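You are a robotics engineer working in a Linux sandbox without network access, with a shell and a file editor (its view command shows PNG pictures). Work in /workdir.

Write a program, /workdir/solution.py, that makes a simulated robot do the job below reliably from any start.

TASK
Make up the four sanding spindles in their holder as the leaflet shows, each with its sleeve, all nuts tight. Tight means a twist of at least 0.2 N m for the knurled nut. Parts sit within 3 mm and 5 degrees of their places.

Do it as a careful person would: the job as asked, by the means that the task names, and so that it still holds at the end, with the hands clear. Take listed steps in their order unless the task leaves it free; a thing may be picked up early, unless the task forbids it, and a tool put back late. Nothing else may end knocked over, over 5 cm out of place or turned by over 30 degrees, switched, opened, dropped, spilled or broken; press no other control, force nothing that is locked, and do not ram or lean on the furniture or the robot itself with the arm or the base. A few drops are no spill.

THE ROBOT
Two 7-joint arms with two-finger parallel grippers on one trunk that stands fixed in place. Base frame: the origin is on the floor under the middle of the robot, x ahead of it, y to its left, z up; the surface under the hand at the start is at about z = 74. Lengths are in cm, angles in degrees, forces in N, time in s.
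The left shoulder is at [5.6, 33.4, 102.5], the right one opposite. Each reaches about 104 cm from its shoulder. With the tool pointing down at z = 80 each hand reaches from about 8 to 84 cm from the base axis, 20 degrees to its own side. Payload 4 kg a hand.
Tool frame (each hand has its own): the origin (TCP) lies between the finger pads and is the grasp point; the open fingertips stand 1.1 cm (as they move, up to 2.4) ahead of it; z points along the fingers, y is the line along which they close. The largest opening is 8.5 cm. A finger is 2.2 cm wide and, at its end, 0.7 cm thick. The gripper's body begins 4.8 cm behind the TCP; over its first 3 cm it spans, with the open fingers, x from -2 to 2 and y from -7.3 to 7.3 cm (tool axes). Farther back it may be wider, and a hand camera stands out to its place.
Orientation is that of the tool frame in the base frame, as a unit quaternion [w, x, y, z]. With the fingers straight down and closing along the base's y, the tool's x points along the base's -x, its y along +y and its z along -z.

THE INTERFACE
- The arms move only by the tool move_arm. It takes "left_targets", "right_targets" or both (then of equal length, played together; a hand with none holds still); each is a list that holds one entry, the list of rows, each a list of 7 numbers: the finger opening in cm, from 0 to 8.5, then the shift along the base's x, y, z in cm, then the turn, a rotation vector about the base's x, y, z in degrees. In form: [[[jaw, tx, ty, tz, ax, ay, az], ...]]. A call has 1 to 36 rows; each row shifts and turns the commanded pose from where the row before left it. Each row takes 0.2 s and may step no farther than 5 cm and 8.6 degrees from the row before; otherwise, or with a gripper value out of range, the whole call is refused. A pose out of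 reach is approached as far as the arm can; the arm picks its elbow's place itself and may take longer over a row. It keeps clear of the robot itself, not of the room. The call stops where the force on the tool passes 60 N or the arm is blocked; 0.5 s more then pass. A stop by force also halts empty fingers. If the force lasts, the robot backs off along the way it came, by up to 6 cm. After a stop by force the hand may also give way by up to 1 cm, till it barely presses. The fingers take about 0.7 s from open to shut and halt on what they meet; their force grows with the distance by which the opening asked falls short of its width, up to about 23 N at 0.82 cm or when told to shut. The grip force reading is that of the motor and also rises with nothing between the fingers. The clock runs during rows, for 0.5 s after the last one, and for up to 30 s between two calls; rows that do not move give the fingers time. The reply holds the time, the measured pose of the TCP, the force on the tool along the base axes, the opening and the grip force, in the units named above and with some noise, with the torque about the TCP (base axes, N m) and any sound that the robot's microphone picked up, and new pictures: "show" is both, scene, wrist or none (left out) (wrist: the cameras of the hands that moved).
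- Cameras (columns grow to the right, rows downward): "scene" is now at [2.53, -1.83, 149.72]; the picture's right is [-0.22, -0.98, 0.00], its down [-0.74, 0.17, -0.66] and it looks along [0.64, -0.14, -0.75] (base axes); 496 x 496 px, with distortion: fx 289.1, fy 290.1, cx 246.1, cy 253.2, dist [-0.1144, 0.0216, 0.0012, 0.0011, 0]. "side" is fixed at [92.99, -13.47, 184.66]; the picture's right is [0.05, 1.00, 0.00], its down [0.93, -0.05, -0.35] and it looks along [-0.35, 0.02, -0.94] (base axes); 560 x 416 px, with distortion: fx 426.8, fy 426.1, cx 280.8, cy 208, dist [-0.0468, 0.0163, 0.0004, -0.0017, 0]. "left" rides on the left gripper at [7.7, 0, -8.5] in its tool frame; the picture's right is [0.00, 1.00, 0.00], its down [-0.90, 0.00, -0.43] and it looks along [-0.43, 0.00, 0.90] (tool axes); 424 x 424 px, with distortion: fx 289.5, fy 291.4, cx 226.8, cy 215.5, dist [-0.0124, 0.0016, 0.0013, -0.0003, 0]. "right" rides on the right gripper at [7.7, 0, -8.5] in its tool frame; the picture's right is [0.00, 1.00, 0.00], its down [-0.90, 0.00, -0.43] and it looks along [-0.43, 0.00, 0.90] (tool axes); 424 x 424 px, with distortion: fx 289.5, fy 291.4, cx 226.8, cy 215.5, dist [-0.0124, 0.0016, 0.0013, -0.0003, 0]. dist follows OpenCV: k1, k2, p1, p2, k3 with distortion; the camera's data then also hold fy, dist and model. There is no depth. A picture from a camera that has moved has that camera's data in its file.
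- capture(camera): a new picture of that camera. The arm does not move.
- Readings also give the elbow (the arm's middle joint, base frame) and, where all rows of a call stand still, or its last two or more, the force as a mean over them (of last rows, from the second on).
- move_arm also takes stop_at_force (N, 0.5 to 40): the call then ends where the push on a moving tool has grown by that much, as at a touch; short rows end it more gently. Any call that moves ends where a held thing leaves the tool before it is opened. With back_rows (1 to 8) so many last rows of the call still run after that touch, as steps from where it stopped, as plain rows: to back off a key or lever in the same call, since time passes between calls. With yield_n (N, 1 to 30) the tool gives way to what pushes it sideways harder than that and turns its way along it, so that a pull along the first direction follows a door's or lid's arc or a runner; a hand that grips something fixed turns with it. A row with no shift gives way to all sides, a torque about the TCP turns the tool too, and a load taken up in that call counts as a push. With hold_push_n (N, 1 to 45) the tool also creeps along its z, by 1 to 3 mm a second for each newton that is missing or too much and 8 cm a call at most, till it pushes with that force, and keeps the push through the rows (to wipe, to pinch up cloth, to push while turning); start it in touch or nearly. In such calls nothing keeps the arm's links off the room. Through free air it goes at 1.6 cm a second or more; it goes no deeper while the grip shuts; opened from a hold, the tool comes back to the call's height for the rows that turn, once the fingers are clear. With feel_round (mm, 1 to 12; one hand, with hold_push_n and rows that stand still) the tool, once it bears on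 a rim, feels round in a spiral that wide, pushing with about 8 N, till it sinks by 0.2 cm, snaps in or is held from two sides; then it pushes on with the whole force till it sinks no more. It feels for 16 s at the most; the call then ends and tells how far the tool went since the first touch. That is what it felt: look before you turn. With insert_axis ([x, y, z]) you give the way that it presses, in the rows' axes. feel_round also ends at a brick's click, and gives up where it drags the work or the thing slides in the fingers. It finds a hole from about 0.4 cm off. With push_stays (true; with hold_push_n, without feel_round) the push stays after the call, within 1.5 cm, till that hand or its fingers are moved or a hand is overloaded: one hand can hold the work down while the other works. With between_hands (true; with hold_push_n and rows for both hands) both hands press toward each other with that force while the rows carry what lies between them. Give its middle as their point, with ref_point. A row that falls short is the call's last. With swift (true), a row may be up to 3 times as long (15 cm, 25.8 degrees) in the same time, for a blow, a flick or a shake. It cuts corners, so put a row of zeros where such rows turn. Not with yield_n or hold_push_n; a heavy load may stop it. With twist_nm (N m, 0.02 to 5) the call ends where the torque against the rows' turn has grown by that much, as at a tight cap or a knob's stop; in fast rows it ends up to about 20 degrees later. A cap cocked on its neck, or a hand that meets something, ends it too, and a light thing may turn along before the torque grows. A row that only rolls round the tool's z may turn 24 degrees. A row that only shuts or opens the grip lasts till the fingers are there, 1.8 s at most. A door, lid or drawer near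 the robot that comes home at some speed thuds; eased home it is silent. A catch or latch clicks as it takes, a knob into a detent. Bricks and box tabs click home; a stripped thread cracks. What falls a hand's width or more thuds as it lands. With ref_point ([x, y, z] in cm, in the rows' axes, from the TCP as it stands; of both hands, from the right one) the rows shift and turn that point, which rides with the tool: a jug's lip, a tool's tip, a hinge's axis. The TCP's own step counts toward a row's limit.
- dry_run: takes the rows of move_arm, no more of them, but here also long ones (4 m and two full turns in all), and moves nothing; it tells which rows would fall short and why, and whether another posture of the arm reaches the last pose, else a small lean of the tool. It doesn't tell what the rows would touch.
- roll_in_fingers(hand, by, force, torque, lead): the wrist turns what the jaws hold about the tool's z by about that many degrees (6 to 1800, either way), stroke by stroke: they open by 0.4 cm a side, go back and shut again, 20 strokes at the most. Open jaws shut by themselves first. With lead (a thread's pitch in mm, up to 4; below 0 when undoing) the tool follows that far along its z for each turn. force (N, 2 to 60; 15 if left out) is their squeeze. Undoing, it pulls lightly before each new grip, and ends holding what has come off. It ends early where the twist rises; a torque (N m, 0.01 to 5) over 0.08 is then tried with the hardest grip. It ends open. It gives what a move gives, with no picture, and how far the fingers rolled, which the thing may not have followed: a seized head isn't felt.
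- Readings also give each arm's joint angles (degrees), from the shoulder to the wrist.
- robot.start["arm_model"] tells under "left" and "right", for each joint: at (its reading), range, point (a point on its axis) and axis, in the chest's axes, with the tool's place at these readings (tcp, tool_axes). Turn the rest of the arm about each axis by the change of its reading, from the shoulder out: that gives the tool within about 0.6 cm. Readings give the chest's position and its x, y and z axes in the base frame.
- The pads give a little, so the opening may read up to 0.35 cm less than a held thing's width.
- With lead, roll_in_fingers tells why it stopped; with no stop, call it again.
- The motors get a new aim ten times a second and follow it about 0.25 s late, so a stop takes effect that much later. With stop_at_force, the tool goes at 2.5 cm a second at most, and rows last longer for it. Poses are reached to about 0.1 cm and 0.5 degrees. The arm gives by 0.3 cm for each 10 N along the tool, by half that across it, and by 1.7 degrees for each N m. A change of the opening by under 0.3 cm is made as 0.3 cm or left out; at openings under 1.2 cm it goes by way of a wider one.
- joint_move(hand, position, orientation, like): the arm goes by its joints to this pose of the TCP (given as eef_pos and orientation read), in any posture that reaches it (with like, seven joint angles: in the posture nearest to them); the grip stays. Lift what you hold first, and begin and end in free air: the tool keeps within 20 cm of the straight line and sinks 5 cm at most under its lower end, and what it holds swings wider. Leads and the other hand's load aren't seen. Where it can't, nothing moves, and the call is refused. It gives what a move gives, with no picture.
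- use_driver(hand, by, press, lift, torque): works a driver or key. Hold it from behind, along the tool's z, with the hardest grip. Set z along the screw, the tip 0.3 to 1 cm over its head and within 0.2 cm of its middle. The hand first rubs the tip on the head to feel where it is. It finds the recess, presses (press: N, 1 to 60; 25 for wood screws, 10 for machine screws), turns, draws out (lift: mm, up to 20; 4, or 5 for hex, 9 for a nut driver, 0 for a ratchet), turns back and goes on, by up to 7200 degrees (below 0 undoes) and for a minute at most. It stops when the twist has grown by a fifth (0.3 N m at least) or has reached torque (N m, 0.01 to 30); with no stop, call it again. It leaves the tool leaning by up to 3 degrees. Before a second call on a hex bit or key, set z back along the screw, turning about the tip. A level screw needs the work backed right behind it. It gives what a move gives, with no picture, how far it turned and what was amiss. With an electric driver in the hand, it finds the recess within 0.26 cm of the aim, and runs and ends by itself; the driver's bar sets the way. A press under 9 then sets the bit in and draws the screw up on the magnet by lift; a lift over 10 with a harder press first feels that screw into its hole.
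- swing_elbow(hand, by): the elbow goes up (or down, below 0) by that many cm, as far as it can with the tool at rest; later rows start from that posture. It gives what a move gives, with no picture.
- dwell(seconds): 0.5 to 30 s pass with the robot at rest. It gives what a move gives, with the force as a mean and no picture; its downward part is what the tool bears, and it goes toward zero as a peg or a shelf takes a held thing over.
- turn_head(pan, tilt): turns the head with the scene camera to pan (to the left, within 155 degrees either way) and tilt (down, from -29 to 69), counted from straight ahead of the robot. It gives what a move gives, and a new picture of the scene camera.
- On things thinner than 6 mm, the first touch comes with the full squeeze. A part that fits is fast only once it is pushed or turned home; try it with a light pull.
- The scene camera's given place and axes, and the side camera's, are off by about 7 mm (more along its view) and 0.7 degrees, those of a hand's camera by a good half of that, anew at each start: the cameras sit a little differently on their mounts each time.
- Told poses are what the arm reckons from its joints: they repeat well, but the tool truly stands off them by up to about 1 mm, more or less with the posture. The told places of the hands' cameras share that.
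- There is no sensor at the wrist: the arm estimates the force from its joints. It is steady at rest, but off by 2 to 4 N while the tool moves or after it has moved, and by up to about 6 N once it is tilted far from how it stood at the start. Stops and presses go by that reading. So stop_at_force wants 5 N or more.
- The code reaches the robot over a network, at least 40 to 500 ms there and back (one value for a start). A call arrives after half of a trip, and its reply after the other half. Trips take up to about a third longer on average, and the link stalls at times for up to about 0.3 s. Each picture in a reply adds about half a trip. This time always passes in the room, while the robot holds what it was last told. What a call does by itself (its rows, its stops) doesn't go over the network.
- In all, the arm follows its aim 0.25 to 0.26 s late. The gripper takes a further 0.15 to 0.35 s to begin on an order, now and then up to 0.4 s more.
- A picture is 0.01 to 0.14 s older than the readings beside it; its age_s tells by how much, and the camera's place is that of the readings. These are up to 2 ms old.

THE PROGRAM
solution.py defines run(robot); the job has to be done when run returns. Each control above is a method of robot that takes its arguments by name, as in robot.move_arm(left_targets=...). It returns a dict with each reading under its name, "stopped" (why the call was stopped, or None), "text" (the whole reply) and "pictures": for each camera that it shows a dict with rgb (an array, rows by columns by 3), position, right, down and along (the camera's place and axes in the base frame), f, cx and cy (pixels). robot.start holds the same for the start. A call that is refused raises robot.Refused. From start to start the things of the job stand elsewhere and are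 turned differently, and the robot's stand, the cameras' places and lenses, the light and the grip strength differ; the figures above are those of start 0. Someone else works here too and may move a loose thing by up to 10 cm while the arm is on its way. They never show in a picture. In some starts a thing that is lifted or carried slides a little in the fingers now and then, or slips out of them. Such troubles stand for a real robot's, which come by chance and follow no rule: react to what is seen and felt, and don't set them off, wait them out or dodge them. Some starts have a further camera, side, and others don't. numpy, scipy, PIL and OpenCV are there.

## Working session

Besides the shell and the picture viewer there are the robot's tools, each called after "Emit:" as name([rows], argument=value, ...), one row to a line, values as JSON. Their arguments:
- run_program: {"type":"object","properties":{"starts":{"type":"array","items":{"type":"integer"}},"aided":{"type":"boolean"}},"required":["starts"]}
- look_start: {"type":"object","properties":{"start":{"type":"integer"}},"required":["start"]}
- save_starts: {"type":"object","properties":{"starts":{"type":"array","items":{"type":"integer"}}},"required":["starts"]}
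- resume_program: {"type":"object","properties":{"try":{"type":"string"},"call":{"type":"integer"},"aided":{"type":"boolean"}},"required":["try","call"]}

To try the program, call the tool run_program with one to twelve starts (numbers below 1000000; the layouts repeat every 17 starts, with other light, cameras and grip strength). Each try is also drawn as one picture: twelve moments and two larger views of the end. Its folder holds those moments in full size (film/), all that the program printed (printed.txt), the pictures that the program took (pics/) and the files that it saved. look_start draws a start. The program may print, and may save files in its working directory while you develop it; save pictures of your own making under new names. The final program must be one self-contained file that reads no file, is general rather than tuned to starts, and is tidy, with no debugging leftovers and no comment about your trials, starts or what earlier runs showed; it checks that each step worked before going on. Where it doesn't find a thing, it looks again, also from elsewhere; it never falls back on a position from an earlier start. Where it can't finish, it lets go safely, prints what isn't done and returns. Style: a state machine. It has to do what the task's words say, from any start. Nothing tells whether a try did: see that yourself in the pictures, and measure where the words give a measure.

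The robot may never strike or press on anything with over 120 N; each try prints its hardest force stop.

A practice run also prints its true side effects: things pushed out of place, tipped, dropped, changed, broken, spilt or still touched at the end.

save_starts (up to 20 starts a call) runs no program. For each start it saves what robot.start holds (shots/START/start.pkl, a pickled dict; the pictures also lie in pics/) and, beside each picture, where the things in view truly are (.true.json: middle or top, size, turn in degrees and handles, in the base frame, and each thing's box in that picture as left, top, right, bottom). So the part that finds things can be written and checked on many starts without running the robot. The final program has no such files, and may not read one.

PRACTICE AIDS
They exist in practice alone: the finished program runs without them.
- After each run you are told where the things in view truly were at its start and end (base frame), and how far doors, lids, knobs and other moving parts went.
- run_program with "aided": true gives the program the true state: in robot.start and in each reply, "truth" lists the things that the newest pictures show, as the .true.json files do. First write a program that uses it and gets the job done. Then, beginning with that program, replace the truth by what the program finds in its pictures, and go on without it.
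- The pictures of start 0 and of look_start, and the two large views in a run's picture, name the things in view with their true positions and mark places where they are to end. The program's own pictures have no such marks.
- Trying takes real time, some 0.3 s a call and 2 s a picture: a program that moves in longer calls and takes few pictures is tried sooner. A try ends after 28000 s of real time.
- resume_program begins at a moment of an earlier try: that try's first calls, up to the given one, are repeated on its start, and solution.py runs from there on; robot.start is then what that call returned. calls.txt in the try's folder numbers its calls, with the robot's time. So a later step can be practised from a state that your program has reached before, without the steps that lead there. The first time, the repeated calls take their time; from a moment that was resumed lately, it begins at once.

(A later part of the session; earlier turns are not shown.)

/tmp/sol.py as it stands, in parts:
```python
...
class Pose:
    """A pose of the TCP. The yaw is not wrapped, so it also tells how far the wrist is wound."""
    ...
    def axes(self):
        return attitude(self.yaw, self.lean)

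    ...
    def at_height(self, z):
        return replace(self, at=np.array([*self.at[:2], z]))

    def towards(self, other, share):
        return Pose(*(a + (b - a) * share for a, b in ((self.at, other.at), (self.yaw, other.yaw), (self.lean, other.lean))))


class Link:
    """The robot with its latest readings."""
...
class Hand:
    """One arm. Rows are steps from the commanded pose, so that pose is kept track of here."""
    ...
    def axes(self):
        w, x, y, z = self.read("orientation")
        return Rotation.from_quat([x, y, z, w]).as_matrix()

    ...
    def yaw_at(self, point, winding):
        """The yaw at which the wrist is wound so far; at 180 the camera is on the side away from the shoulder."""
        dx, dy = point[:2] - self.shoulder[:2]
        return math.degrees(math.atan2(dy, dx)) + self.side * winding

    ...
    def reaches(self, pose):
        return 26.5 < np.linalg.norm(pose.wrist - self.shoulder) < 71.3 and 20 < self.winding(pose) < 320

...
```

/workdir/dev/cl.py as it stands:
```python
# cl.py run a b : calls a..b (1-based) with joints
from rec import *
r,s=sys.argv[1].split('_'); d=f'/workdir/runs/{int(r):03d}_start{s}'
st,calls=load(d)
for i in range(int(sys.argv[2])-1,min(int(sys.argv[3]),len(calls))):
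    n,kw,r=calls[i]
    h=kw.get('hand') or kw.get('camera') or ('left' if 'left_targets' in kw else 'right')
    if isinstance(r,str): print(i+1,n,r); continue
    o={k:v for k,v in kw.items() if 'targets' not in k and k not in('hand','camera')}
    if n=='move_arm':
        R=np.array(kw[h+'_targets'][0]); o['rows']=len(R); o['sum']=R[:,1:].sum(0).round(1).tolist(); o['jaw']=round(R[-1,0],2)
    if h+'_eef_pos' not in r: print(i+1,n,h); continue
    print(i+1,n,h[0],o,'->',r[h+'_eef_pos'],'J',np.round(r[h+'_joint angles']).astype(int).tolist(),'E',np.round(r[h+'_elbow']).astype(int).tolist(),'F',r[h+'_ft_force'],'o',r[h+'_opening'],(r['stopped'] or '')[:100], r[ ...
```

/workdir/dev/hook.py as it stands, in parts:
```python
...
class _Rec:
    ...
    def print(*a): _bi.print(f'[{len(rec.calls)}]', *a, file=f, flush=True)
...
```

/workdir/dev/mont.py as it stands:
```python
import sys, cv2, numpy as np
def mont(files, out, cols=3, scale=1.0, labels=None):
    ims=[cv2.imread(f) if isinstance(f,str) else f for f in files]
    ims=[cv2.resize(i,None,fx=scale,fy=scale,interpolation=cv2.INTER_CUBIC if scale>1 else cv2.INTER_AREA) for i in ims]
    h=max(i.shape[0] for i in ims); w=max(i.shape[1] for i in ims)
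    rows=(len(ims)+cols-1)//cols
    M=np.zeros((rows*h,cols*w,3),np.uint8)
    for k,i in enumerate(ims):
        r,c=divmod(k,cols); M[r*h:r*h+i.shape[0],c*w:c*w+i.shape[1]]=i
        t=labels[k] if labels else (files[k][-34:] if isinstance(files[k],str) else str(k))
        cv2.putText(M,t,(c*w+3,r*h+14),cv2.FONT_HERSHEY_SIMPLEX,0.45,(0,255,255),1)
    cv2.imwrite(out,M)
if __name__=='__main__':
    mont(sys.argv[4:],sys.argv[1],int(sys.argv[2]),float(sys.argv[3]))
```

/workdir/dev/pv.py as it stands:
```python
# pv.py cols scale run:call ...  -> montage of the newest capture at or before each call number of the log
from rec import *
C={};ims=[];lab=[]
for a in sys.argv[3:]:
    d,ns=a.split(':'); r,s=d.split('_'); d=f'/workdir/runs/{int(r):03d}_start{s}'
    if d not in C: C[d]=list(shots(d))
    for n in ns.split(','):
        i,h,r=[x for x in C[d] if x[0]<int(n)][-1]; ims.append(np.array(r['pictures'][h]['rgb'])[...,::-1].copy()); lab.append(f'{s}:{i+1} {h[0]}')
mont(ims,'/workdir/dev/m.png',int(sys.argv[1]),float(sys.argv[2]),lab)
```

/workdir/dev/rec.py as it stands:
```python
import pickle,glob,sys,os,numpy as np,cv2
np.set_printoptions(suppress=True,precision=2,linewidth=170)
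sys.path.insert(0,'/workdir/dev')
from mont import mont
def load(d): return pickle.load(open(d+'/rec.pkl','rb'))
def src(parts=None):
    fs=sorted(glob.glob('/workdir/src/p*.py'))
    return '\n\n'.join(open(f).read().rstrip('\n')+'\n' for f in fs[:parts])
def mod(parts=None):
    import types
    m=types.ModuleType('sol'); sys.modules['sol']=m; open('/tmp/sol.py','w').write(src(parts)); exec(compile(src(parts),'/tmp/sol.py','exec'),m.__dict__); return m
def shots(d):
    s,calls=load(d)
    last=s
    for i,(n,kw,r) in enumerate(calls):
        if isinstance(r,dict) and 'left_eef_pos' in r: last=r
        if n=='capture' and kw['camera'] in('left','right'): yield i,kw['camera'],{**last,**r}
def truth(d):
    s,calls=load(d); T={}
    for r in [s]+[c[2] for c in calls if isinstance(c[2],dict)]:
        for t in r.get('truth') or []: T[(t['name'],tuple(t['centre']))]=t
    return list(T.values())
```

```bash
cd /workdir; python3 - <<'E'
import sys; sys.path.insert(0,'/workdir/dev')
from rec import *
st,calls=load('/workdir/runs/010_start25')
last=None
for i,(n,kw,r) in enumerate(calls[:335]):
    if isinstance(r,dict) and 'right_elbow' in r:
        J=np.round(r['right_joint angles']).astype(int).tolist()
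        if last is None or max(abs(J[0]-last[0]),abs(J[2]-last[2]))>22: print(i+1,n,r['right_eef_pos'],J,r['right_elbow'], 'from',last,lp)  if last else None
        last=J; lp=r['right_eef_pos']
E
sed -n 1,400p runs/010_start25/log.txt | grep -n -B3 -A25 '===== large sleeve' | cut -c1-150
```

```text
9 move_arm [57.98, -12.09, 105.99] [35, 18, 8, 90, 14, 48, -36] [16.71, -26.08, 142.59] from [6, 24, -17, 78, -6, 74, 71] [51.26, -12.05, 105.27]
11 move_arm [57.95, -36.12, 106.01] [3, 10, 10, 99, -7, 42, 10] [13.71, -33.2, 143.81] from [35, 18, 8, 90, 14, 48, -36] [57.98, -12.09, 105.99]
13 move_arm [57.91, -60.04, 105.95] [-27, 22, 14, 84, -28, 55, 51] [19.9, -40.7, 141.4] from [3, 10, 10, 99, -7, 42, 10] [57.95, -36.12, 106.01]
34 move_arm [63.3, -24.05, 92.02] [10, 42, 4, 67, -2, 70, -38] [34.0, -28.28, 133.5] from [-15, -7, 11, 103, 1, 84, 25] [29.9, -45.12, 109.94]
51 move_arm [62.79, -11.95, 91.02] [20, 47, -2, 60, 1, 73, 69] [35.1, -23.19, 131.29] from [16, 28, 21, 99, -12, 56, 12] [50.92, -31.95, 91.04]
113 move_arm [62.07, -48.07, 90.99] [-6, 44, 19, 68, -14, 70, 20] [35.0, -36.5, 132.82] from [11, 44, -4, 67, 3, 70, 74] [62.71, -19.04, 90.94]
125 move_arm [62.77, -26.86, 90.95] [4, 42, -4, 70, 3, 68, 81] [33.99, -31.39, 133.8] from [-6, 44, 19, 68, -14, 71, 20] [62.23, -47.92, 91.06]
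188 move_arm [56.12, -1.38, 90.97] [33, 45, 1, 64, -1, 71, 10] [31.39, -17.4, 132.2] from [-8, 42, -9, 70, 7, 68, 88] [62.85, -35.7, 91.01]
214 move_arm [69.44, -36.09, 91.24] [-7, 46, -1, 63, -7, 64, 48] [35.79, -37.2, 131.9] from [16, 47, -10, 61, 8, 73, 65] [62.67, -11.92, 91.22]
226 move_arm [48.79, -31.85, 91.28] [9, 14, 9, 122, -7, 24, 7] [16.61, -31.88, 143.2] from [-19, 54, 11, 48, -16, 59, 19] [76.22, -60.06, 91.3]
256 move_arm [41.98, -12.02, 105.89] [36, 1, -8, 110, 25, 51, -57] [7.01, -33.0, 144.5] from [8, 44, -12, 67, 9, 70, 70] [62.76, -19.03, 90.89]
258 move_arm [42.05, -36.06, 105.88] [28, -13, 28, 121, 8, 43, -2] [-2.1, -37.9, 143.51] from [36, 1, -8, 110, 25, 51, -57] [41.98, -12.02, 105.89]
261 move_arm [42.02, -59.96, 106.05] [63, -18, 100, 105, 0, 49, 41] [1.42, -44.92, 142.58] from [27, -13, 28, 121, 8, 43, -3] [42.03, -36.07, 105.88]
262 swing_elbow [42.02, -59.99, 106.04] [80, -9, 129, 105, -19, 52, 59] [6.6, -39.0, 144.22] from [63, -18, 100, 105, 0, 49, 41] [42.02, -59.96, 106.05]
264 move_arm [37.98, -53.67, 91.01] [118, -22, 146, 112, 16, 51, -2] [14.6, -45.89, 141.61] from [80, -9, 129, 105, -19, 52, 59] [42.02, -59.99, 106.04]
277 move_arm [62.7, -26.97, 90.96] [157, -53, 121, 72, 44, 78, 56] [37.31, -44.5, 128.2] from [116, -23, 143, 112, 18, 51, -4] [38.04, -53.87, 90.97]
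278 swing_elbow [62.69, -26.99, 91.0] [170, -44, 153, 72, 20, 69, 72] [34.81, -36.49, 133.01] from [157, -53, 121, 72, 44, 78, 56] [62.7, -26.97, 90.96]
293 swing_elbow [62.86, -26.94, 91.01] [173, -43, 160, 71, 14, 68, 76] [34.51, -34.5, 133.51] from [162, -48, 135, 72, 34, 72, 64] [62.84, -27.02, 91.02]
296 swing_elbow [72.75, -35.14, 91.06] [172, -58, 168, 38, 10, 84, 9] [41.49, -35.9, 124.98] from [166, -61, 143, 39, 31, 87, 0] [72.68, -35.09, 90.92]
314 swing_elbow [66.99, -39.83, 90.99] [164, -49, 163, 59, 14, 74, 6] [36.8, -39.92, 130.4] from [150, -57, 124, 59, 45, 83, -11] [66.93, -39.89, 90.94]
315 move_arm [62.73, -35.87, 91.04] [150, -50, 128, 72, 39, 75, 68] [34.7, -47.4, 129.8] from [164, -49, 163, 59, 14, 74, 6] [66.99, -39.83, 90.99]
316 swing_elbow [62.73, -35.74, 91.01] [162, -43, 156, 72, 18, 68, 83] [33.8, -40.0, 133.33] from [150, -50, 128, 72, 39, 75, 68] [62.73, -35.87, 91.04]
329 swing_elbow [62.67, -35.84, 90.9] [171, -42, 173, 72, 5, 67, 92] [33.8, -35.7, 133.99] from [154, -47, 138, 72, 31, 72, 74] [62.69, -35.88, 90.91]
331 move_arm [41.97, -12.05, 106.01] [168, 1, 128, 112, 23, 49, -52] [5.12, -31.19, 144.51] from [171, -42, 173, 72, 5, 67, 92] [62.67, -35.84, 90.9]
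333 move_arm [41.95, -36.19, 105.99] [134, 14, 157, 121, -22, 47, 33] [-0.01, -24.29, 143.2] from [168, 1, 128, 112, 23, 49, -52] [41.97, -12.05, 106.01]
90-[291] t470 fit right [ 62.84 -27.07  91.05] F[0.4, 0.1, -1.0]
91-[294]    on spindle [-0.03 -0.01  0.13] tilt 0 s1.00 v1.00
92-[294] t473 check right [ 62.86 -26.94  91.01] F[0.1, 0.6, 1.1]
93:[294] t473 next_step ===== large sleeve on the large spindle
94-[294] t473 choose right [ 72.7  -35.14  74.01] w170 l0 c0.0
95-[299] large sleeve on the large spindle: the part is not where it was seen
96-[301] t484 recover right [ 72.66 -35.01  91.09] F[-0.6, 0.8, -2.1]
97-[301] t484 choose right [ 71.35 -43.28  74.01] w250 l0 c0.0
98-[306] t491 approach right [ 71.25 -44.03  83.5 ] F[-1.4, 1.3, -0.4]
99-[311] t497 measure_held [ 71.25 -44.01  74.01] d[-0.01  0.01  0.  ] tilt 0.0 g0.02 s0.96 v0.71 o5.41 gf9.9
100-[311] t497 grasp right [ 71.27 -44.04  78.41] F[0.4, -0.4, -0.7] foot 0.00
101-[318] t511 measure_held [ 62.67 -35.85  85.14] d[-0.01 -0.    0.  ] tilt 0.2 g0.02 s0.89 v0.70 o5.41 gf10.2
102-[323] t516 align right [ 62.73 -35.67  88.56] F[-0.4, 0.0, -0.2] foot 10.15
103-[325]    let go at 2.84 F[1.8, -1.1, 1.7]
104-[327] t528 fit right [ 62.72 -35.79  90.89] F[0.4, 0.0, -0.7]
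105-[330]    on spindle [ 0.   -0.    0.03] tilt 0 s1.00 v1.00
106-[330] t532 check right [ 62.67 -35.84  90.9 ] F[-1.2, 1.7, -3.1]
107-[330] t532 next_step ===== small washer on the small spindle
108-[330] t532 choose right [ 62.67 -35.84  90.9 ] F[-1.2, 1.7, -3.1]
109-[332] t536 search right [ 41.97 -12.05 106.01] F[1.5, -0.2, -2.9]
110-[332] t536 choose right [ 41.97 -12.05 106.01] F[1.5, -0.2, -2.9]
111-[335] t540 search right [ 41.94 -36.11 105.99] F[0.2, 0.9, -1.4]
112-[335] t540 choose right [ 41.94 -36.11 105.99] F[0.2, 0.9, -1.4]
113-[337] t542 search right [ 42.04 -60.03 106.04] F[-0.7, -0.9, -1.8]
114-[337] t542 choose right [ 42.04 -60.03 106.04] F[-0.7, -0.9, -1.8]
115-[340] t547 search right [ 72.06 -60.   106.05] F[-0.9, 1.1, -2.1]
116-[340] t547 choose right [ 72.06 -60.   106.05] F[-0.9, 1.1, -2.1]
117-[343] t551 search right [ 71.97 -35.95 106.03] F[0.1, -0.6, -0.3]
118-[343] t551 choose right [ 71.97 -35.95 106.03] F[0.1, -0.6, -0.3]
```

```bash
cd /workdir; grep -A22 '===== nut on the large' runs/010_start30/log.txt | cut -c1-150;  grep -A8 '===== medium sleeve' runs/010_start30/log.txt | cut -c1-150; python3 dev/pv.py 4 0.8 10_30:201,206,417,598,601,606,614,620
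```

```text
[594] t1516 next_step ===== nut on the large spindle
[594] t1516 choose right [ 46.91 -20.67  74.  ] w200 l0 c3.6
[598] nut on the large spindle: the part is not where it was seen
[600] t1526 recover right [ 46.94 -20.81  91.07] F[0.0, -1.4, -0.3]
[600] t1526 choose right [ 46.94 -20.81  91.07] F[0.0, -1.4, -0.3]
[602] t1528 search right [ 46.95 -20.78  96.05] F[0.0, 0.2, 1.3]
[602] t1528 choose right [ 46.91 -20.75  74.  ] w200 l0 c3.6
[606] nut on the large spindle: the part is not where it was seen
[608] t1535 recover right [ 46.97 -20.71  91.07] F[-0.7, -0.6, 0.7]
[608] t1535 choose right [ 46.97 -20.71  91.07] F[-0.7, -0.6, 0.7]
[610] t1537 search right [ 46.85 -20.66  96.09] F[-0.8, -0.8, 0.2]
[610] t1537 choose right [ 46.89 -20.72  74.  ] w200 l0 c4.0
[614] nut on the large spindle: the part is not where it was seen
[616] t1545 recover right [ 46.91 -20.7   91.08] F[-0.7, -0.7, 1.2]
[616] t1545 choose right [ 46.91 -20.7   91.08] F[-0.7, -0.7, 1.2]
[618] t1547 search right [ 46.88 -20.74  96.1 ] F[-0.2, 0.1, 0.2]
[618] t1547 choose right [ 46.93 -20.71  74.  ] w200 l0 c3.5
[622] nut on the large spindle: the part is not where it was seen
[624] t1554 recover right [ 46.95 -20.73  91.14] F[0.1, -1.2, 1.2]
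[624] t1554 choose right [ 46.95 -20.73  91.14] F[0.1, -1.2, 1.2]
[626] t1556 search right [ 46.98 -20.69  96.07] F[-0.5, -0.1, 0.9]
[626] t1556 choose right [ 46.92 -20.71  74.  ] w200 l0 c3.7
[630] nut on the large spindle: the part is not where it was seen
[194] t315 next_step ===== medium sleeve on the medium spindle
[194] t315 choose right [ 57.76 -49.54  74.  ] w170 l0 c0.0
[201] medium sleeve on the medium spindle: the part is not where it was seen
[203] t327 recover right [ 57.71 -49.48  91.03] F[-0.6, -0.9, -0.5]
[203] t327 choose right [ 61.84 -50.77  74.  ] w250 l0 c0.0
[206] medium sleeve on the medium spindle: the part is not where it was seen
[207] t333 recover right [ 61.79 -50.82  90.96] F[-0.4, -1.1, 0.0]
[207] t333 choose right [ 67.31 -52.45  74.  ] w100 l0 c0.0
[213] t342 approach right [ 67.3  -52.44  83.75] F[0.4, -0.5, 0.8]
```

View /workdir/dev/m.png

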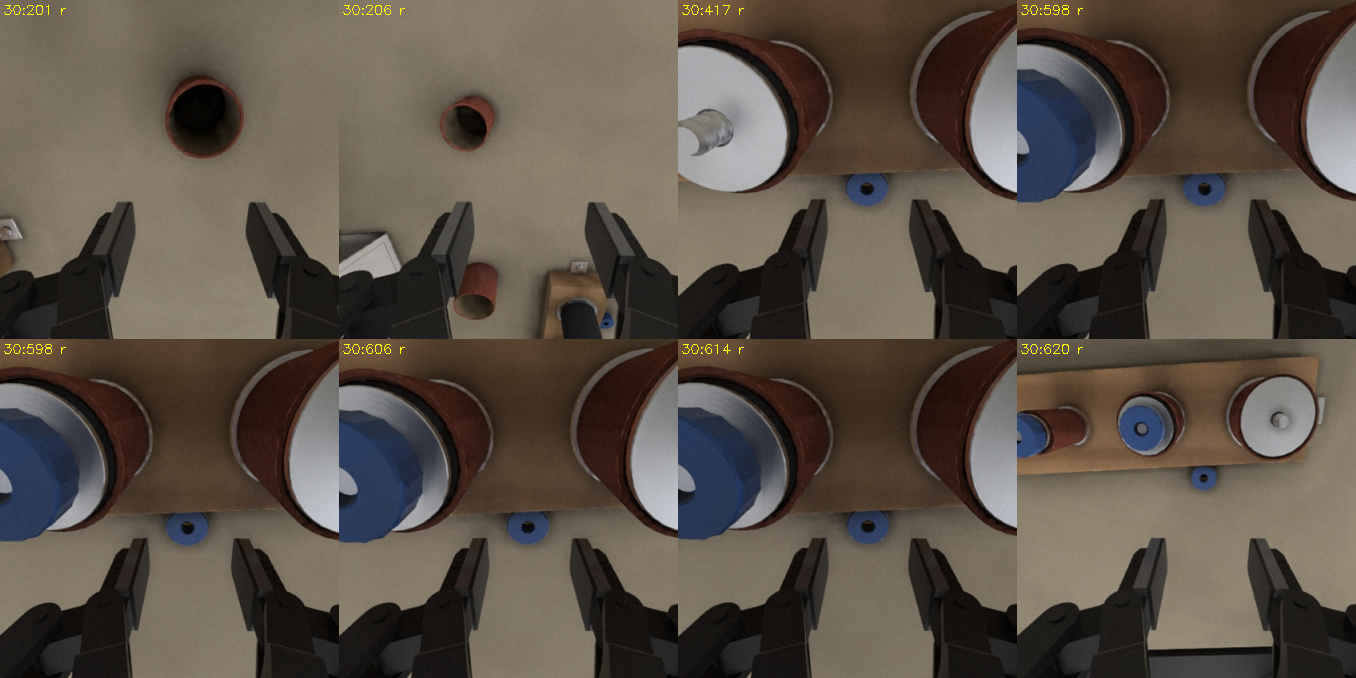

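```bash
cd /workdir; cat > dev/slips.py <<'E'
from rec import *
for d in sorted(sum([glob.glob('/workdir/runs/'+a) for a in sys.argv[1:]],[])):
    st,calls=load(d)
    for i,(n,kw,r) in enumerate(calls):
        if isinstance(r,dict) and 'left the tool' in (r.get('stopped') or ''):
            h='left' if 'left_targets' in kw else 'right'
            R=np.array(kw[h+'_targets'][0]); 
            j=i
            while not(calls[j][0]=='capture'): j-=1
            g=[c[2] for c in calls[:j] if h+'_eef_pos' in c[2]][-1]
            p=np.array(r[h+'_eef_pos']); 
            print(d[-11:],i+1,'t+%.1f'%(r['t']-g['t']),'grasp',g[h+'_eef_pos'],'o',g[h+'_opening'],'stop',p,'dist %.1f'%np.linalg.norm(p-g[h+'_eef_pos']),'rows',len(R),R[0,1:].round(1),r['stopped'][11:18], [l for l in r['text'].split('\n') if 'thud' in l or 'sound' in l])
E
python3 dev/slips.py '009*' '010*'; python3 dev/cl.py 10_17 100 112 | cut -c1-200; python3 dev/pv.py 4 0.8 10_17:103,112,116,120,125,130,135,140
```

```text
/009_start9 265 t+2.7 grasp [44.95, -32.04, 78.53] o 4.15 stop [ 44.84 -32.09  91.14] dist 12.6 rows 9 [-0.   0.   1.4 -0.  -0.1 -0.2] row 9 ( ['heard: thud']
/009_start9 333 t+3.8 grasp [57.34, 7.85, 78.5] o 2.33 stop [57.38 -1.6  90.96] dist 15.6 rows 11 [ 0.  -2.9  0.  -0.   0.   3.8] row 4 ( ['heard: thud']
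/009_start9 554 t+2.3 grasp [45.12, -16.05, 76.93] o 2.68 stop [ 45.22 -15.86  88.95] dist 12.0 rows 10 [ 0.   0.   1.4 -0.   0.1 -0.1] row 9 ( []
010_start17 106 t+2.3 grasp [68.9, -62.06, 78.7] o 3.67 stop [ 68.89 -62.07  89.91] dist 11.2 rows 9 [ 0.   0.   1.4 -0.  -0.1 -0. ] row 9 ( []
010_start17 297 t+11.1 grasp [49.33, -8.03, 79.72] o 4.0 stop [49.26 -7.87 76.7 ] dist 3.0 rows 1 [0. 0. 0. 0. 0. 0.] row 1 ( []
010_start19 290 t+6.1 grasp [37.81, -19.52, 78.3] o 5.35 stop [ 45.46 -25.18  91.01] dist 15.9 rows 10 [ 0.8 -0.6  0.  -0.1 -0.1  6.8] row 10  ['heard: thud']
010_start19 380 t+5.5 grasp [51.51, 15.39, 78.3] o 3.64 stop [44.94 -3.27 90.98] dist 23.5 rows 7 [-0.9 -2.7  0.   0.   0.  -2. ] row 7 ( ['heard: thud']
010_start21 78 t+9.1 grasp [80.37, -59.23, 78.8] o 2.44 stop [40.71 -6.12 91.11] dist 67.4 rows 12 [-1.6  2.2 -0.   0.  -0.2  1.8] row 12  ['heard: thud']
010_start25 468 t+2.1 grasp [37.0, -24.01, 90.82] o 4.73 stop [ 37.07 -23.96  83.42] dist 7.4 rows 9 [ 0.   0.  -1.3 -0.3 -0.1  0. ] row 6 ( []
010_start28 210 t+3.7 grasp [47.81, -60.88, 78.61] o 2.91 stop [ 47.88 -60.81  91.02] dist 12.4 rows 9 [ 0.   0.   1.4 -0.4 -0.1  0.1] row 9 ( ['heard: thud']
010_start28 449 t+3.2 grasp [49.12, -18.41, 76.13] o 4.8 stop [ 49.16 -18.45  86.55] dist 10.4 rows 10 [-0.  -0.   1.5  0.1 -0.1 -0.1] row 8 ( []
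010_start28 547 t+5.5 grasp [44.64, -3.63, 76.76] o 2.67 stop [ 52.08 -13.07  91.01] dist 18.6 rows 10 [ 1.8 -2.3 -0.   0.  -0.   4.3] row 5 ( ['heard: thud']
100 move_arm r {'rows': 1, 'sum': [-0.0, -0.0, 0.0, -0.0, 0.0, 0.0], 'jaw': np.float64(5.4)} -> [68.98, -62.01, 84.01] J [-18, 56, 19, 56, -21, 60, 22] E [39, -44, 126] F [-0.3, 1.0, -0.2] o 5.4  
101 move_arm r {'stop_at_force': 9.0, 'rows': 11, 'sum': [0.0, 0.0, -5.2, -0.0, -0.0, 0.0], 'jaw': np.float64(5.4)} -> [69.0, -62.0, 78.76] J [-18, 60, 18, 59, -22, 54, 23] E [40, -45, 123] F [0.4, -0
102 move_arm r {'rows': 1, 'sum': [-0.1, -0.1, -0.1, 0.0, -0.0, -0.0], 'jaw': np.float64(5.4)} -> [69.0, -62.12, 78.79] J [-18, 60, 18, 59, -22, 54, 23] E [40, -45, 123] F [0.2, 0.0, 0.3] o 5.4  
103 move_arm r {'rows': 1, 'sum': [-0.1, 0.0, -0.1, 0.0, 0.0, 0.0], 'jaw': np.float64(5.4)} -> [68.88, -62.07, 78.67] J [-18, 60, 18, 59, -22, 54, 23] E [40, -45, 123] F [0.0, 0.3, 0.2] o 5.4  
104 move_arm r {'rows': 1, 'sum': [0.0, 0.0, 0.0, 0.0, 0.0, 0.0], 'jaw': np.float64(3.48)} -> [68.9, -62.06, 78.7] J [-18, 60, 18, 59, -22, 54, 23] E [40, -45, 123] F [0.3, 0.6, 0.6] o 3.67  
105 capture right
106 move_arm r {'rows': 9, 'sum': [0.1, 0.0, 12.5, -0.0, -0.1, -0.0], 'jaw': np.float64(3.48)} -> [68.89, -62.07, 89.91] J [-18, 53, 19, 52, -19, 68, 20] E [38, -44, 128] F [0.7, 0.7, 1.2] o 3.48 stop
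107 move_arm r {'rows': 1, 'sum': [0.0, 0.0, 0.0, 0.0, 0.0, 0.0], 'jaw': np.float64(5.4)} -> [68.88, -62.07, 89.89] J [-18, 53, 19, 52, -19, 68, 20] E [38, -44, 128] F [0.9, 0.5, 0.7] o 5.4  
108 move_arm r {'rows': 1, 'sum': [-0.0, 0.0, 1.1, 0.2, 0.2, 0.0], 'jaw': np.float64(5.4)} -> [68.82, -62.09, 90.99] J [-18, 53, 19, 51, -19, 69, 20] E [38, -44, 128] F [0.3, 0.7, 0.6] o 5.4  
109 move_arm r {'rows': 2, 'sum': [0.0, 0.0, 5.0, -0.1, -0.1, -10.1], 'jaw': np.float64(8.5)} -> [68.91, -62.02, 95.96] J [-17, 51, 22, 45, -19, 76, 8] E [37, -43, 129] F [-0.5, 0.7, -0.2] o 8.47  
110 capture right
111 move_arm r {'rows': 11, 'sum': [0.0, 0.0, 0.0, -6.5, -3.8, -70.0], 'jaw': np.float64(8.5)} -> [68.86, -62.06, 96.09] J [-6, 59, 42, 35, -18, 86, -66] E [42, -38, 124] F [0.2, 1.1, 0.2] o 8.47  
112 capture right
```

View /workdir/dev/m.png

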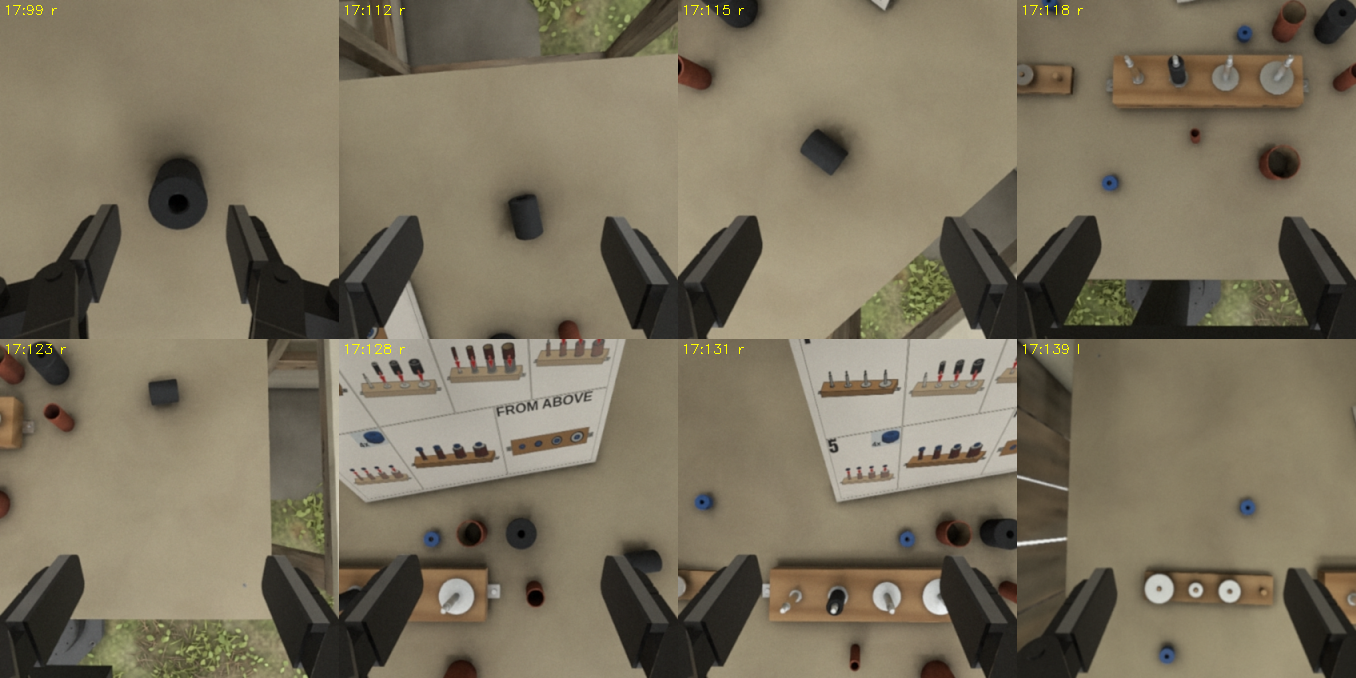

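```bash
cd /workdir; python3 - <<'E'
import sys; sys.path.insert(0,'/workdir/dev')
from rec import *
T=truth('/workdir/runs/010_start17')
for t in T:
    if 'medium drum' in t['name'] or 'drum' in t['name'] and 'medium' in t['name']: print(t)
print([t for t in T if 'nut' in t['name']][0])
print(set(t['name'] for t in T))
E
cat > dev/kin.py <<'E'
from rec import *
from scipy.spatial.transform import Rotation as R
S=mod(); st,_=load('/workdir/runs/010_start25')
def fk(h,q):
    m=st['arm_model'][h]; M=np.eye(3); t=np.zeros(3); A=[];P=[]
    for k in range(7):
        a=np.array(m['axis'][k]);p=np.array(m['point'][k]); A.append(M@a);P.append(M@p+t)
        r=R.from_rotvec(a*np.radians(q[k]-m['at'][k])).as_matrix(); t=t+M@(p-r@p); M=M@r
    c=np.array(st['chest position'])
    return M@m['tcp']+t+c,M@np.array(m['tool_axes']).T,np.array(A),np.array(P)+c
def follow(h,q,a,b,n=30):
    q=np.array(q,float)
    for k in range(1,n+1):
        g=a.towards(b,k/n)
        for it in range(3):
            p,M,A,P=fk(h,q); J=np.c_[np.cross(A,p-P)/50,A].T
            e=np.r_[(g.at-p)/50,R.from_matrix(g.axes@M.T).as_rotvec()]
            q+=np.degrees(J.T@np.linalg.solve(J@J.T+1e-4*np.eye(6),e))
    return q
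if __name__=='__main__':
    L=S.Link(type('r',(),{'start':st})); H=S.Hand(L,'right')
    for xy in((45,-35),(58,-35),(70,-35),(50,-10),(55,-55)):
        at=np.array([*xy,91.]); p0=H.pose; p1=S.Pose(at,H.yaw_at(at,180)); q1=follow('right',st['right_joint angles'],p0,p1)
        for lean,ws in((60,(70,90,110,130,230,250,270,290)),(-30,(30,90,140,180,220,270,310))):
            for w in ws:
                p2=S.Pose(at,H.yaw_at(at,w),lean); q=follow('right',q1,p1,p2); p3=p2.at_height(78); q3=follow('right',q,p2,p3)
                print(xy,lean,w,np.round(q).astype(int),np.round(q3).astype(int),fk('right',q3)[3][3].round(),H.reaches(p2),H.reaches(p3))
E
python3 dev/kin.py
```

```text
{'name': 'medium rubber drum', 'centre': [68.9, -62.1, 76.5], 'size': [3.8, 3.8, 5.0], 'yaw': -45.0, 'tilt': 0, 'foot_top_z': [74.0, 79.0]}
{'name': 'medium rubber drum', 'centre': [68.2, -57.0, 75.9], 'size': [3.8, 3.8, 5.0], 'yaw': 8.0, 'tilt': 90, 'foot_top_z': [73.2, 78.5]}
{'name': 'knurled nut', 'centre': [72.0, -20.8, 74.7], 'size': [2.7, 2.7, 1.5], 'yaw': -12.0, 'tilt': 0, 'foot_top_z': [74.0, 75.5]}
{'medium washer', 'large rubber drum', 'small rubber drum', 'medium sanding sleeve', 'medium rubber drum', 'knurled nut', 'leaflet', 'small sanding sleeve', 'washer stand', 'large sanding sleeve', 'large washer', 'thin sanding sleeve', 'small washer'}
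(45, -35) 60 70 [-46  55 -29  84 -21  87 137] [-45  69 -26  83 -17  77 143] [ 33. -61. 118.] True True
(45, -35) 60 90 [-55  49 -29 100 -31  71 137] [-54  65 -25  98 -29  60 146] [ 28. -64. 121.] True True
(45, -35) 60 110 [-65  44 -32 116 -46  54 142] [-63  64 -29 115 -46  42 156] [ 22. -67. 121.] True True
(45, -35) 60 130 [-77  44 -43 133 -70  34 157] [-76  70 -39 131 -87  21 192] [ 15. -71. 117.] True True
(45, -35) 60 230 [  87   58   74  136   26   10 -109] [  82   80   59  134   16   -1 -120] [ 13.   8. 110.] True True
(45, -35) 60 250 [  74   52   57  119   28   42 -122] [  70   70   48  117   21   30 -131] [ 20.   4. 117.] True True
(45, -35) 60 270 [  62   54   50  103   19   64 -122] [  59   69   43  101   12   54 -129] [ 27.   0. 117.] True True
(45, -35) 60 290 [  51   59   48   87   10   82 -124] [  48   72   43   85    4   73 -130] [ 33.  -4. 115.] True True
(45, -35) -30 30 [  6  12  -9 133  62  26  79] [  5  38 -11 140 123  34  12] [ 31. -31. 136.] True True
(45, -35) -30 90 [ 16  28  -4 107  34  62  48] [ 19  43   0 112  42  45  34] [ 33. -24. 133.] True True
(45, -35) -30 140 [10 38  3 87 13 82 26] [10 50  3 92 13 65 22] [ 38. -28. 129.] True True
(45, -35) -30 180 [ 2 41  8 80 -4 89  5] [ 1 53  8 85 -5 72  5] [ 39. -33. 128.] True True
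(45, -35) -30 220 [ -6  38  14  87 -20  85 -17] [ -7  50  12  92 -23  69 -11] [ 38. -37. 129.] True True
(45, -35) -30 270 [-10  28  21 107 -40  68 -40] [-14  44  16 112 -51  53 -24] [ 34. -40. 133.] True True
(45, -35) -30 310 [ -4  18  26 126 -56  46 -60] [-12  39  18 132 -90  39 -21] [ 32. -39. 135.] True True
(58, -35) 60 70 [-37  70 -38  50 -15 100 121] [-36  82 -35  48 -11  93 128] [ 39. -58. 109.] True True
(58, -35) 60 90 [-49  63 -41  74 -21  75 117] [-47  75 -38  72 -17  68 125] [ 33. -63. 113.] True True
(58, -35) 60 110 [-61  59 -49  94 -26  49 114] [-59  74 -45  93 -23  41 123] [ 26. -68. 115.] True True
(58, -35) 60 130 [-72  62 -65 113 -22  16 102] [-70  81 -59 112 -15   8 112] [ 20. -72. 110.] True True
(58, -35) 60 230 [ 72  65  75 117 -13  14 -67] [ 69  80  63 115 -21   6 -75] [ 22.   5. 109.] True True
(58, -35) 60 250 [ 66  68  72  98  -4  44 -87] [ 64  82  65  96 -10  37 -94] [ 25.   4. 108.] True True
(58, -35) 60 270 [ 55  71  67  77  -2  71 -98] [  53   83   62   76   -8   65 -106] [ 32.  -0. 107.] True True
(58, -35) 60 290 [  41   75   64   54   -4   97 -107] [  40   86   60   52  -10   92 -115] [ 39.  -7. 105.] True True
(58, -35) -30 30 [  3  25  -7 111  51  29  97] [ 35  46  38 118  81  -6  54] [ 32. -16. 131.] True True
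(58, -35) -30 90 [15 41  2 81 30 70 61] [16 52  3 86 32 55 52] [ 38. -24. 128.] True True
(58, -35) -30 140 [10 55  8 52 10 99 34] [10 64  8 58  9 84 31] [ 43. -27. 121.] True True
(58, -35) -30 180 [  1  60  12  40  -8 110   5] [ 2 68 11 47 -9 95  5] [ 45. -32. 118.] True True
(58, -35) -30 220 [ -5  55  15  51 -25 102 -24] [ -5  64  14  58 -26  88 -19] [ 44. -37. 121.] True True
(58, -35) -30 270 [ -7  42  22  81 -43  78 -50] [ -8  53  19  86 -49  65 -40] [ 39. -38. 128.] True True
(58, -35) -30 310 [  1  31  28 104 -57  53 -71] [ -5  45  20 109 -76  43 -49] [ 36. -36. 132.] True True
(70, -35) 60 70 [-23  94 -20  -8 -32 127 108] [-4699    99   527  4686  1226   120 -1324] [ 45. -48.  95.] False False
(70, -35) 60 90 [-34  75 -39  37 -20  91 107] [-33  86 -37  34 -18  87 115] [ 41. -56. 106.] True True
(70, -35) 60 110 [-46  66 -45  69 -24  58 105] [-45  79 -43  67 -22  53 114] [ 34. -63. 111.] True True
(70, -35) 60 130 [-56  64 -57  91 -22  25  97] [-55  80 -56  90 -18  18 107] [ 29. -68. 110.] True True
(70, -35) 60 230 [ 58  68  71  95 -11  23 -67] [ 57  83  66  93 -17  17 -75] [ 30.   2. 107.] True True
(70, -35) 60 250 [ 51  73  69  72  -3  55 -86] [ 50  85  65  71  -8  50 -94] [ 34.  -1. 106.] True True
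(70, -35) 60 270 [ 37  78  64  41  -2  88 -97] [  36   89   62   38   -6   84 -105] [ 41.  -9. 103.] True True
(70, -35) 60 290 [   4   90   72  -54  -33  152 -119] [  22  108  175   24 -126  124 -106] [ 44. -20.  90.] False False
(70, -35) -30 30 [  4  37  -4  88  37  36 115] [ 11  50   7  93  44  19 102] [ 38. -27. 130.] True True
(70, -35) -30 90 [16 57 12 47 20 82 76] [16 65 12 54 20 69 70] [ 43. -23. 120.] True True
(70, -35) -30 140 [ 12  76  79  12 -54 128  52] [ -36   67   96 -110 -114  110  -34] [ 37. -57. 118.] False False
(70, -35) -30 180 [-1119  1016 -1106  -464  2803  2065    79] [-5883 -1800 -2180  5437  1551  3213  2455] [  5. -33. 145.] False False
(70, -35) -30 220 [ -20   79   66  -27 -101  125  -61] [  1  84  79  24 -90 118 -23] [ 48. -33. 106.] False False
(70, -35) -30 270 [-12  57  11  47 -38  87 -67] [-12  66  10  53 -40  75 -60] [ 43. -41. 120.] True True
(70, -35) -30 310 [ -3  43  20  79 -50  58 -87] [ -6  54  14  83 -59  45 -74] [ 40. -37. 127.] True True
(50, -10) 60 70 [-13  70 -48  58  -7  95 117] [-12  82 -45  56  -2  88 124] [ 47. -42. 109.] True True
(50, -10) 60 90 [-26  65 -52  79 -11  70 111] [-24  78 -48  78  -7  63 119] [ 43. -50. 112.] True True
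(50, -10) 60 110 [-38  63 -60  99 -13  44 104] [-35  78 -54  97  -8  36 113] [ 39. -57. 112.] True True
(50, -10) 60 130 [-46  65 -69 117  -6  14  88] [-43  82 -60 116   2   5  97] [ 36. -62. 109.] True True
(50, -10) 60 230 [104  62  73 120   2  13 -82] [100  79  62 119  -6   5 -91] [ -1.   8. 110.] True True
(50, -10) 60 250 [  96   62   65  102   10   43 -100] [  93   77   57  100    4   35 -108] [  4.   8. 112.] True True
(50, -10) 60 270 [  84   64   57   82    9   69 -108] [  82   77   52   80    3   63 -115] [ 12.   8. 111.] True True
(50, -10) 60 290 [  71   69   54   61    4   94 -114] [  70   81   50   59   -2   88 -121] [ 21.   6. 109.] True True
(50, -10) -30 30 [ 27  24 -17 115  58  32  89] [ 37  40  -4 121 103  22  39] [ 28. -17. 135.] True True
(50, -10) -30 90 [40 39 -8 86 35 71 55] [42 50 -5 91 40 56 44] [ 31. -12. 129.] True True
(50, -10) -30 140 [36 51 -1 59 16 96 29] [36 61 -1 65 16 81 25] [ 36. -12. 123.] True True
(50, -10) -30 180 [ 29  56   3  50  -2 105   2] [29 64  3 56 -2 90  2] [ 40. -15. 121.] True True
(50, -10) -30 220 [ 21  51   7  59 -19  97 -26] [ 21  61   7  65 -20  82 -21] [ 40. -20. 123.] True True
(50, -10) -30 270 [ 18  38  13  86 -38  73 -52] [ 16  50  10  91 -44  59 -41] [ 37. -24. 129.] True True
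(50, -10) -30 310 [ 24  28  19 108 -53  48 -72] [ 17  43   9 113 -74  35 -47] [ 33. -25. 133.] True True
(55, -55) 60 70 [-55  71 -31  44 -20 104 122] [-54  82 -28  42 -17  97 130] [ 30. -67. 108.] True True
(55, -55) 60 90 [-66  62 -33  70 -27  79 120] [-65  74 -31  68 -25  72 128] [ 23. -70. 114.] True True
(55, -55) 60 110 [-76  56 -40  91 -35  53 120] [-75  71 -37  90 -33  45 130] [ 15. -71. 117.] True True
(55, -55) 60 130 [-90  59 -59 110 -36  20 114] [-89  79 -56 109 -31  10 125] [  6. -74. 111.] True True
(55, -55) 60 230 [ 49  67  76 114 -21  16 -58] [ 45  82  65 113 -29   8 -66] [ 36.  -4. 108.] True True
(55, -55) 60 250 [ 43  72  77  95 -11  45 -80] [ 41  85  69  93 -18  40 -88] [ 38.  -6. 105.] True True
(55, -55) 60 270 [ 32  74  73  73  -8  73 -93] [  31   86   68   72  -14   68 -101] [ 43. -12. 105.] True True
(55, -55) 60 290 [  17   78   69   48   -9  101 -104] [  16   89   66   46  -15   96 -112] [ 47. -22. 103.] True True
(55, -55) -30 30 [-15  27  -1 109  45  28 103] [  4  44  26 115  60   2  78] [ 36. -31. 132.] True True
(55, -55) -30 90 [-4 43  8 77 25 70 66] [-3 54  9 83 26 55 58] [ 40. -35. 127.] True True
(55, -55) -30 140 [-11  58  15  46   5 102  38] [-10  66  14  52   4  87  34] [ 44. -40. 119.] True True
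(55, -55) -30 180 [-20  64  17  32 -13 115   6] [-19  71  17  40 -13 100   7] [ 44. -47. 116.] True True
(55, -55) -30 220 [-26  58  20  45 -29 106 -24] [-26  67  19  52 -30  92 -19] [ 41. -50. 119.] True True
(55, -55) -30 270 [-26  45  27  77 -46  81 -50] [-27  55  24  82 -52  69 -40] [ 37. -49. 126.] True True
(55, -55) -30 310 [-17  34  35 101 -60  57 -71] [-22  47  27 106 -77  48 -51] [ 35. -45. 131.] True True
```

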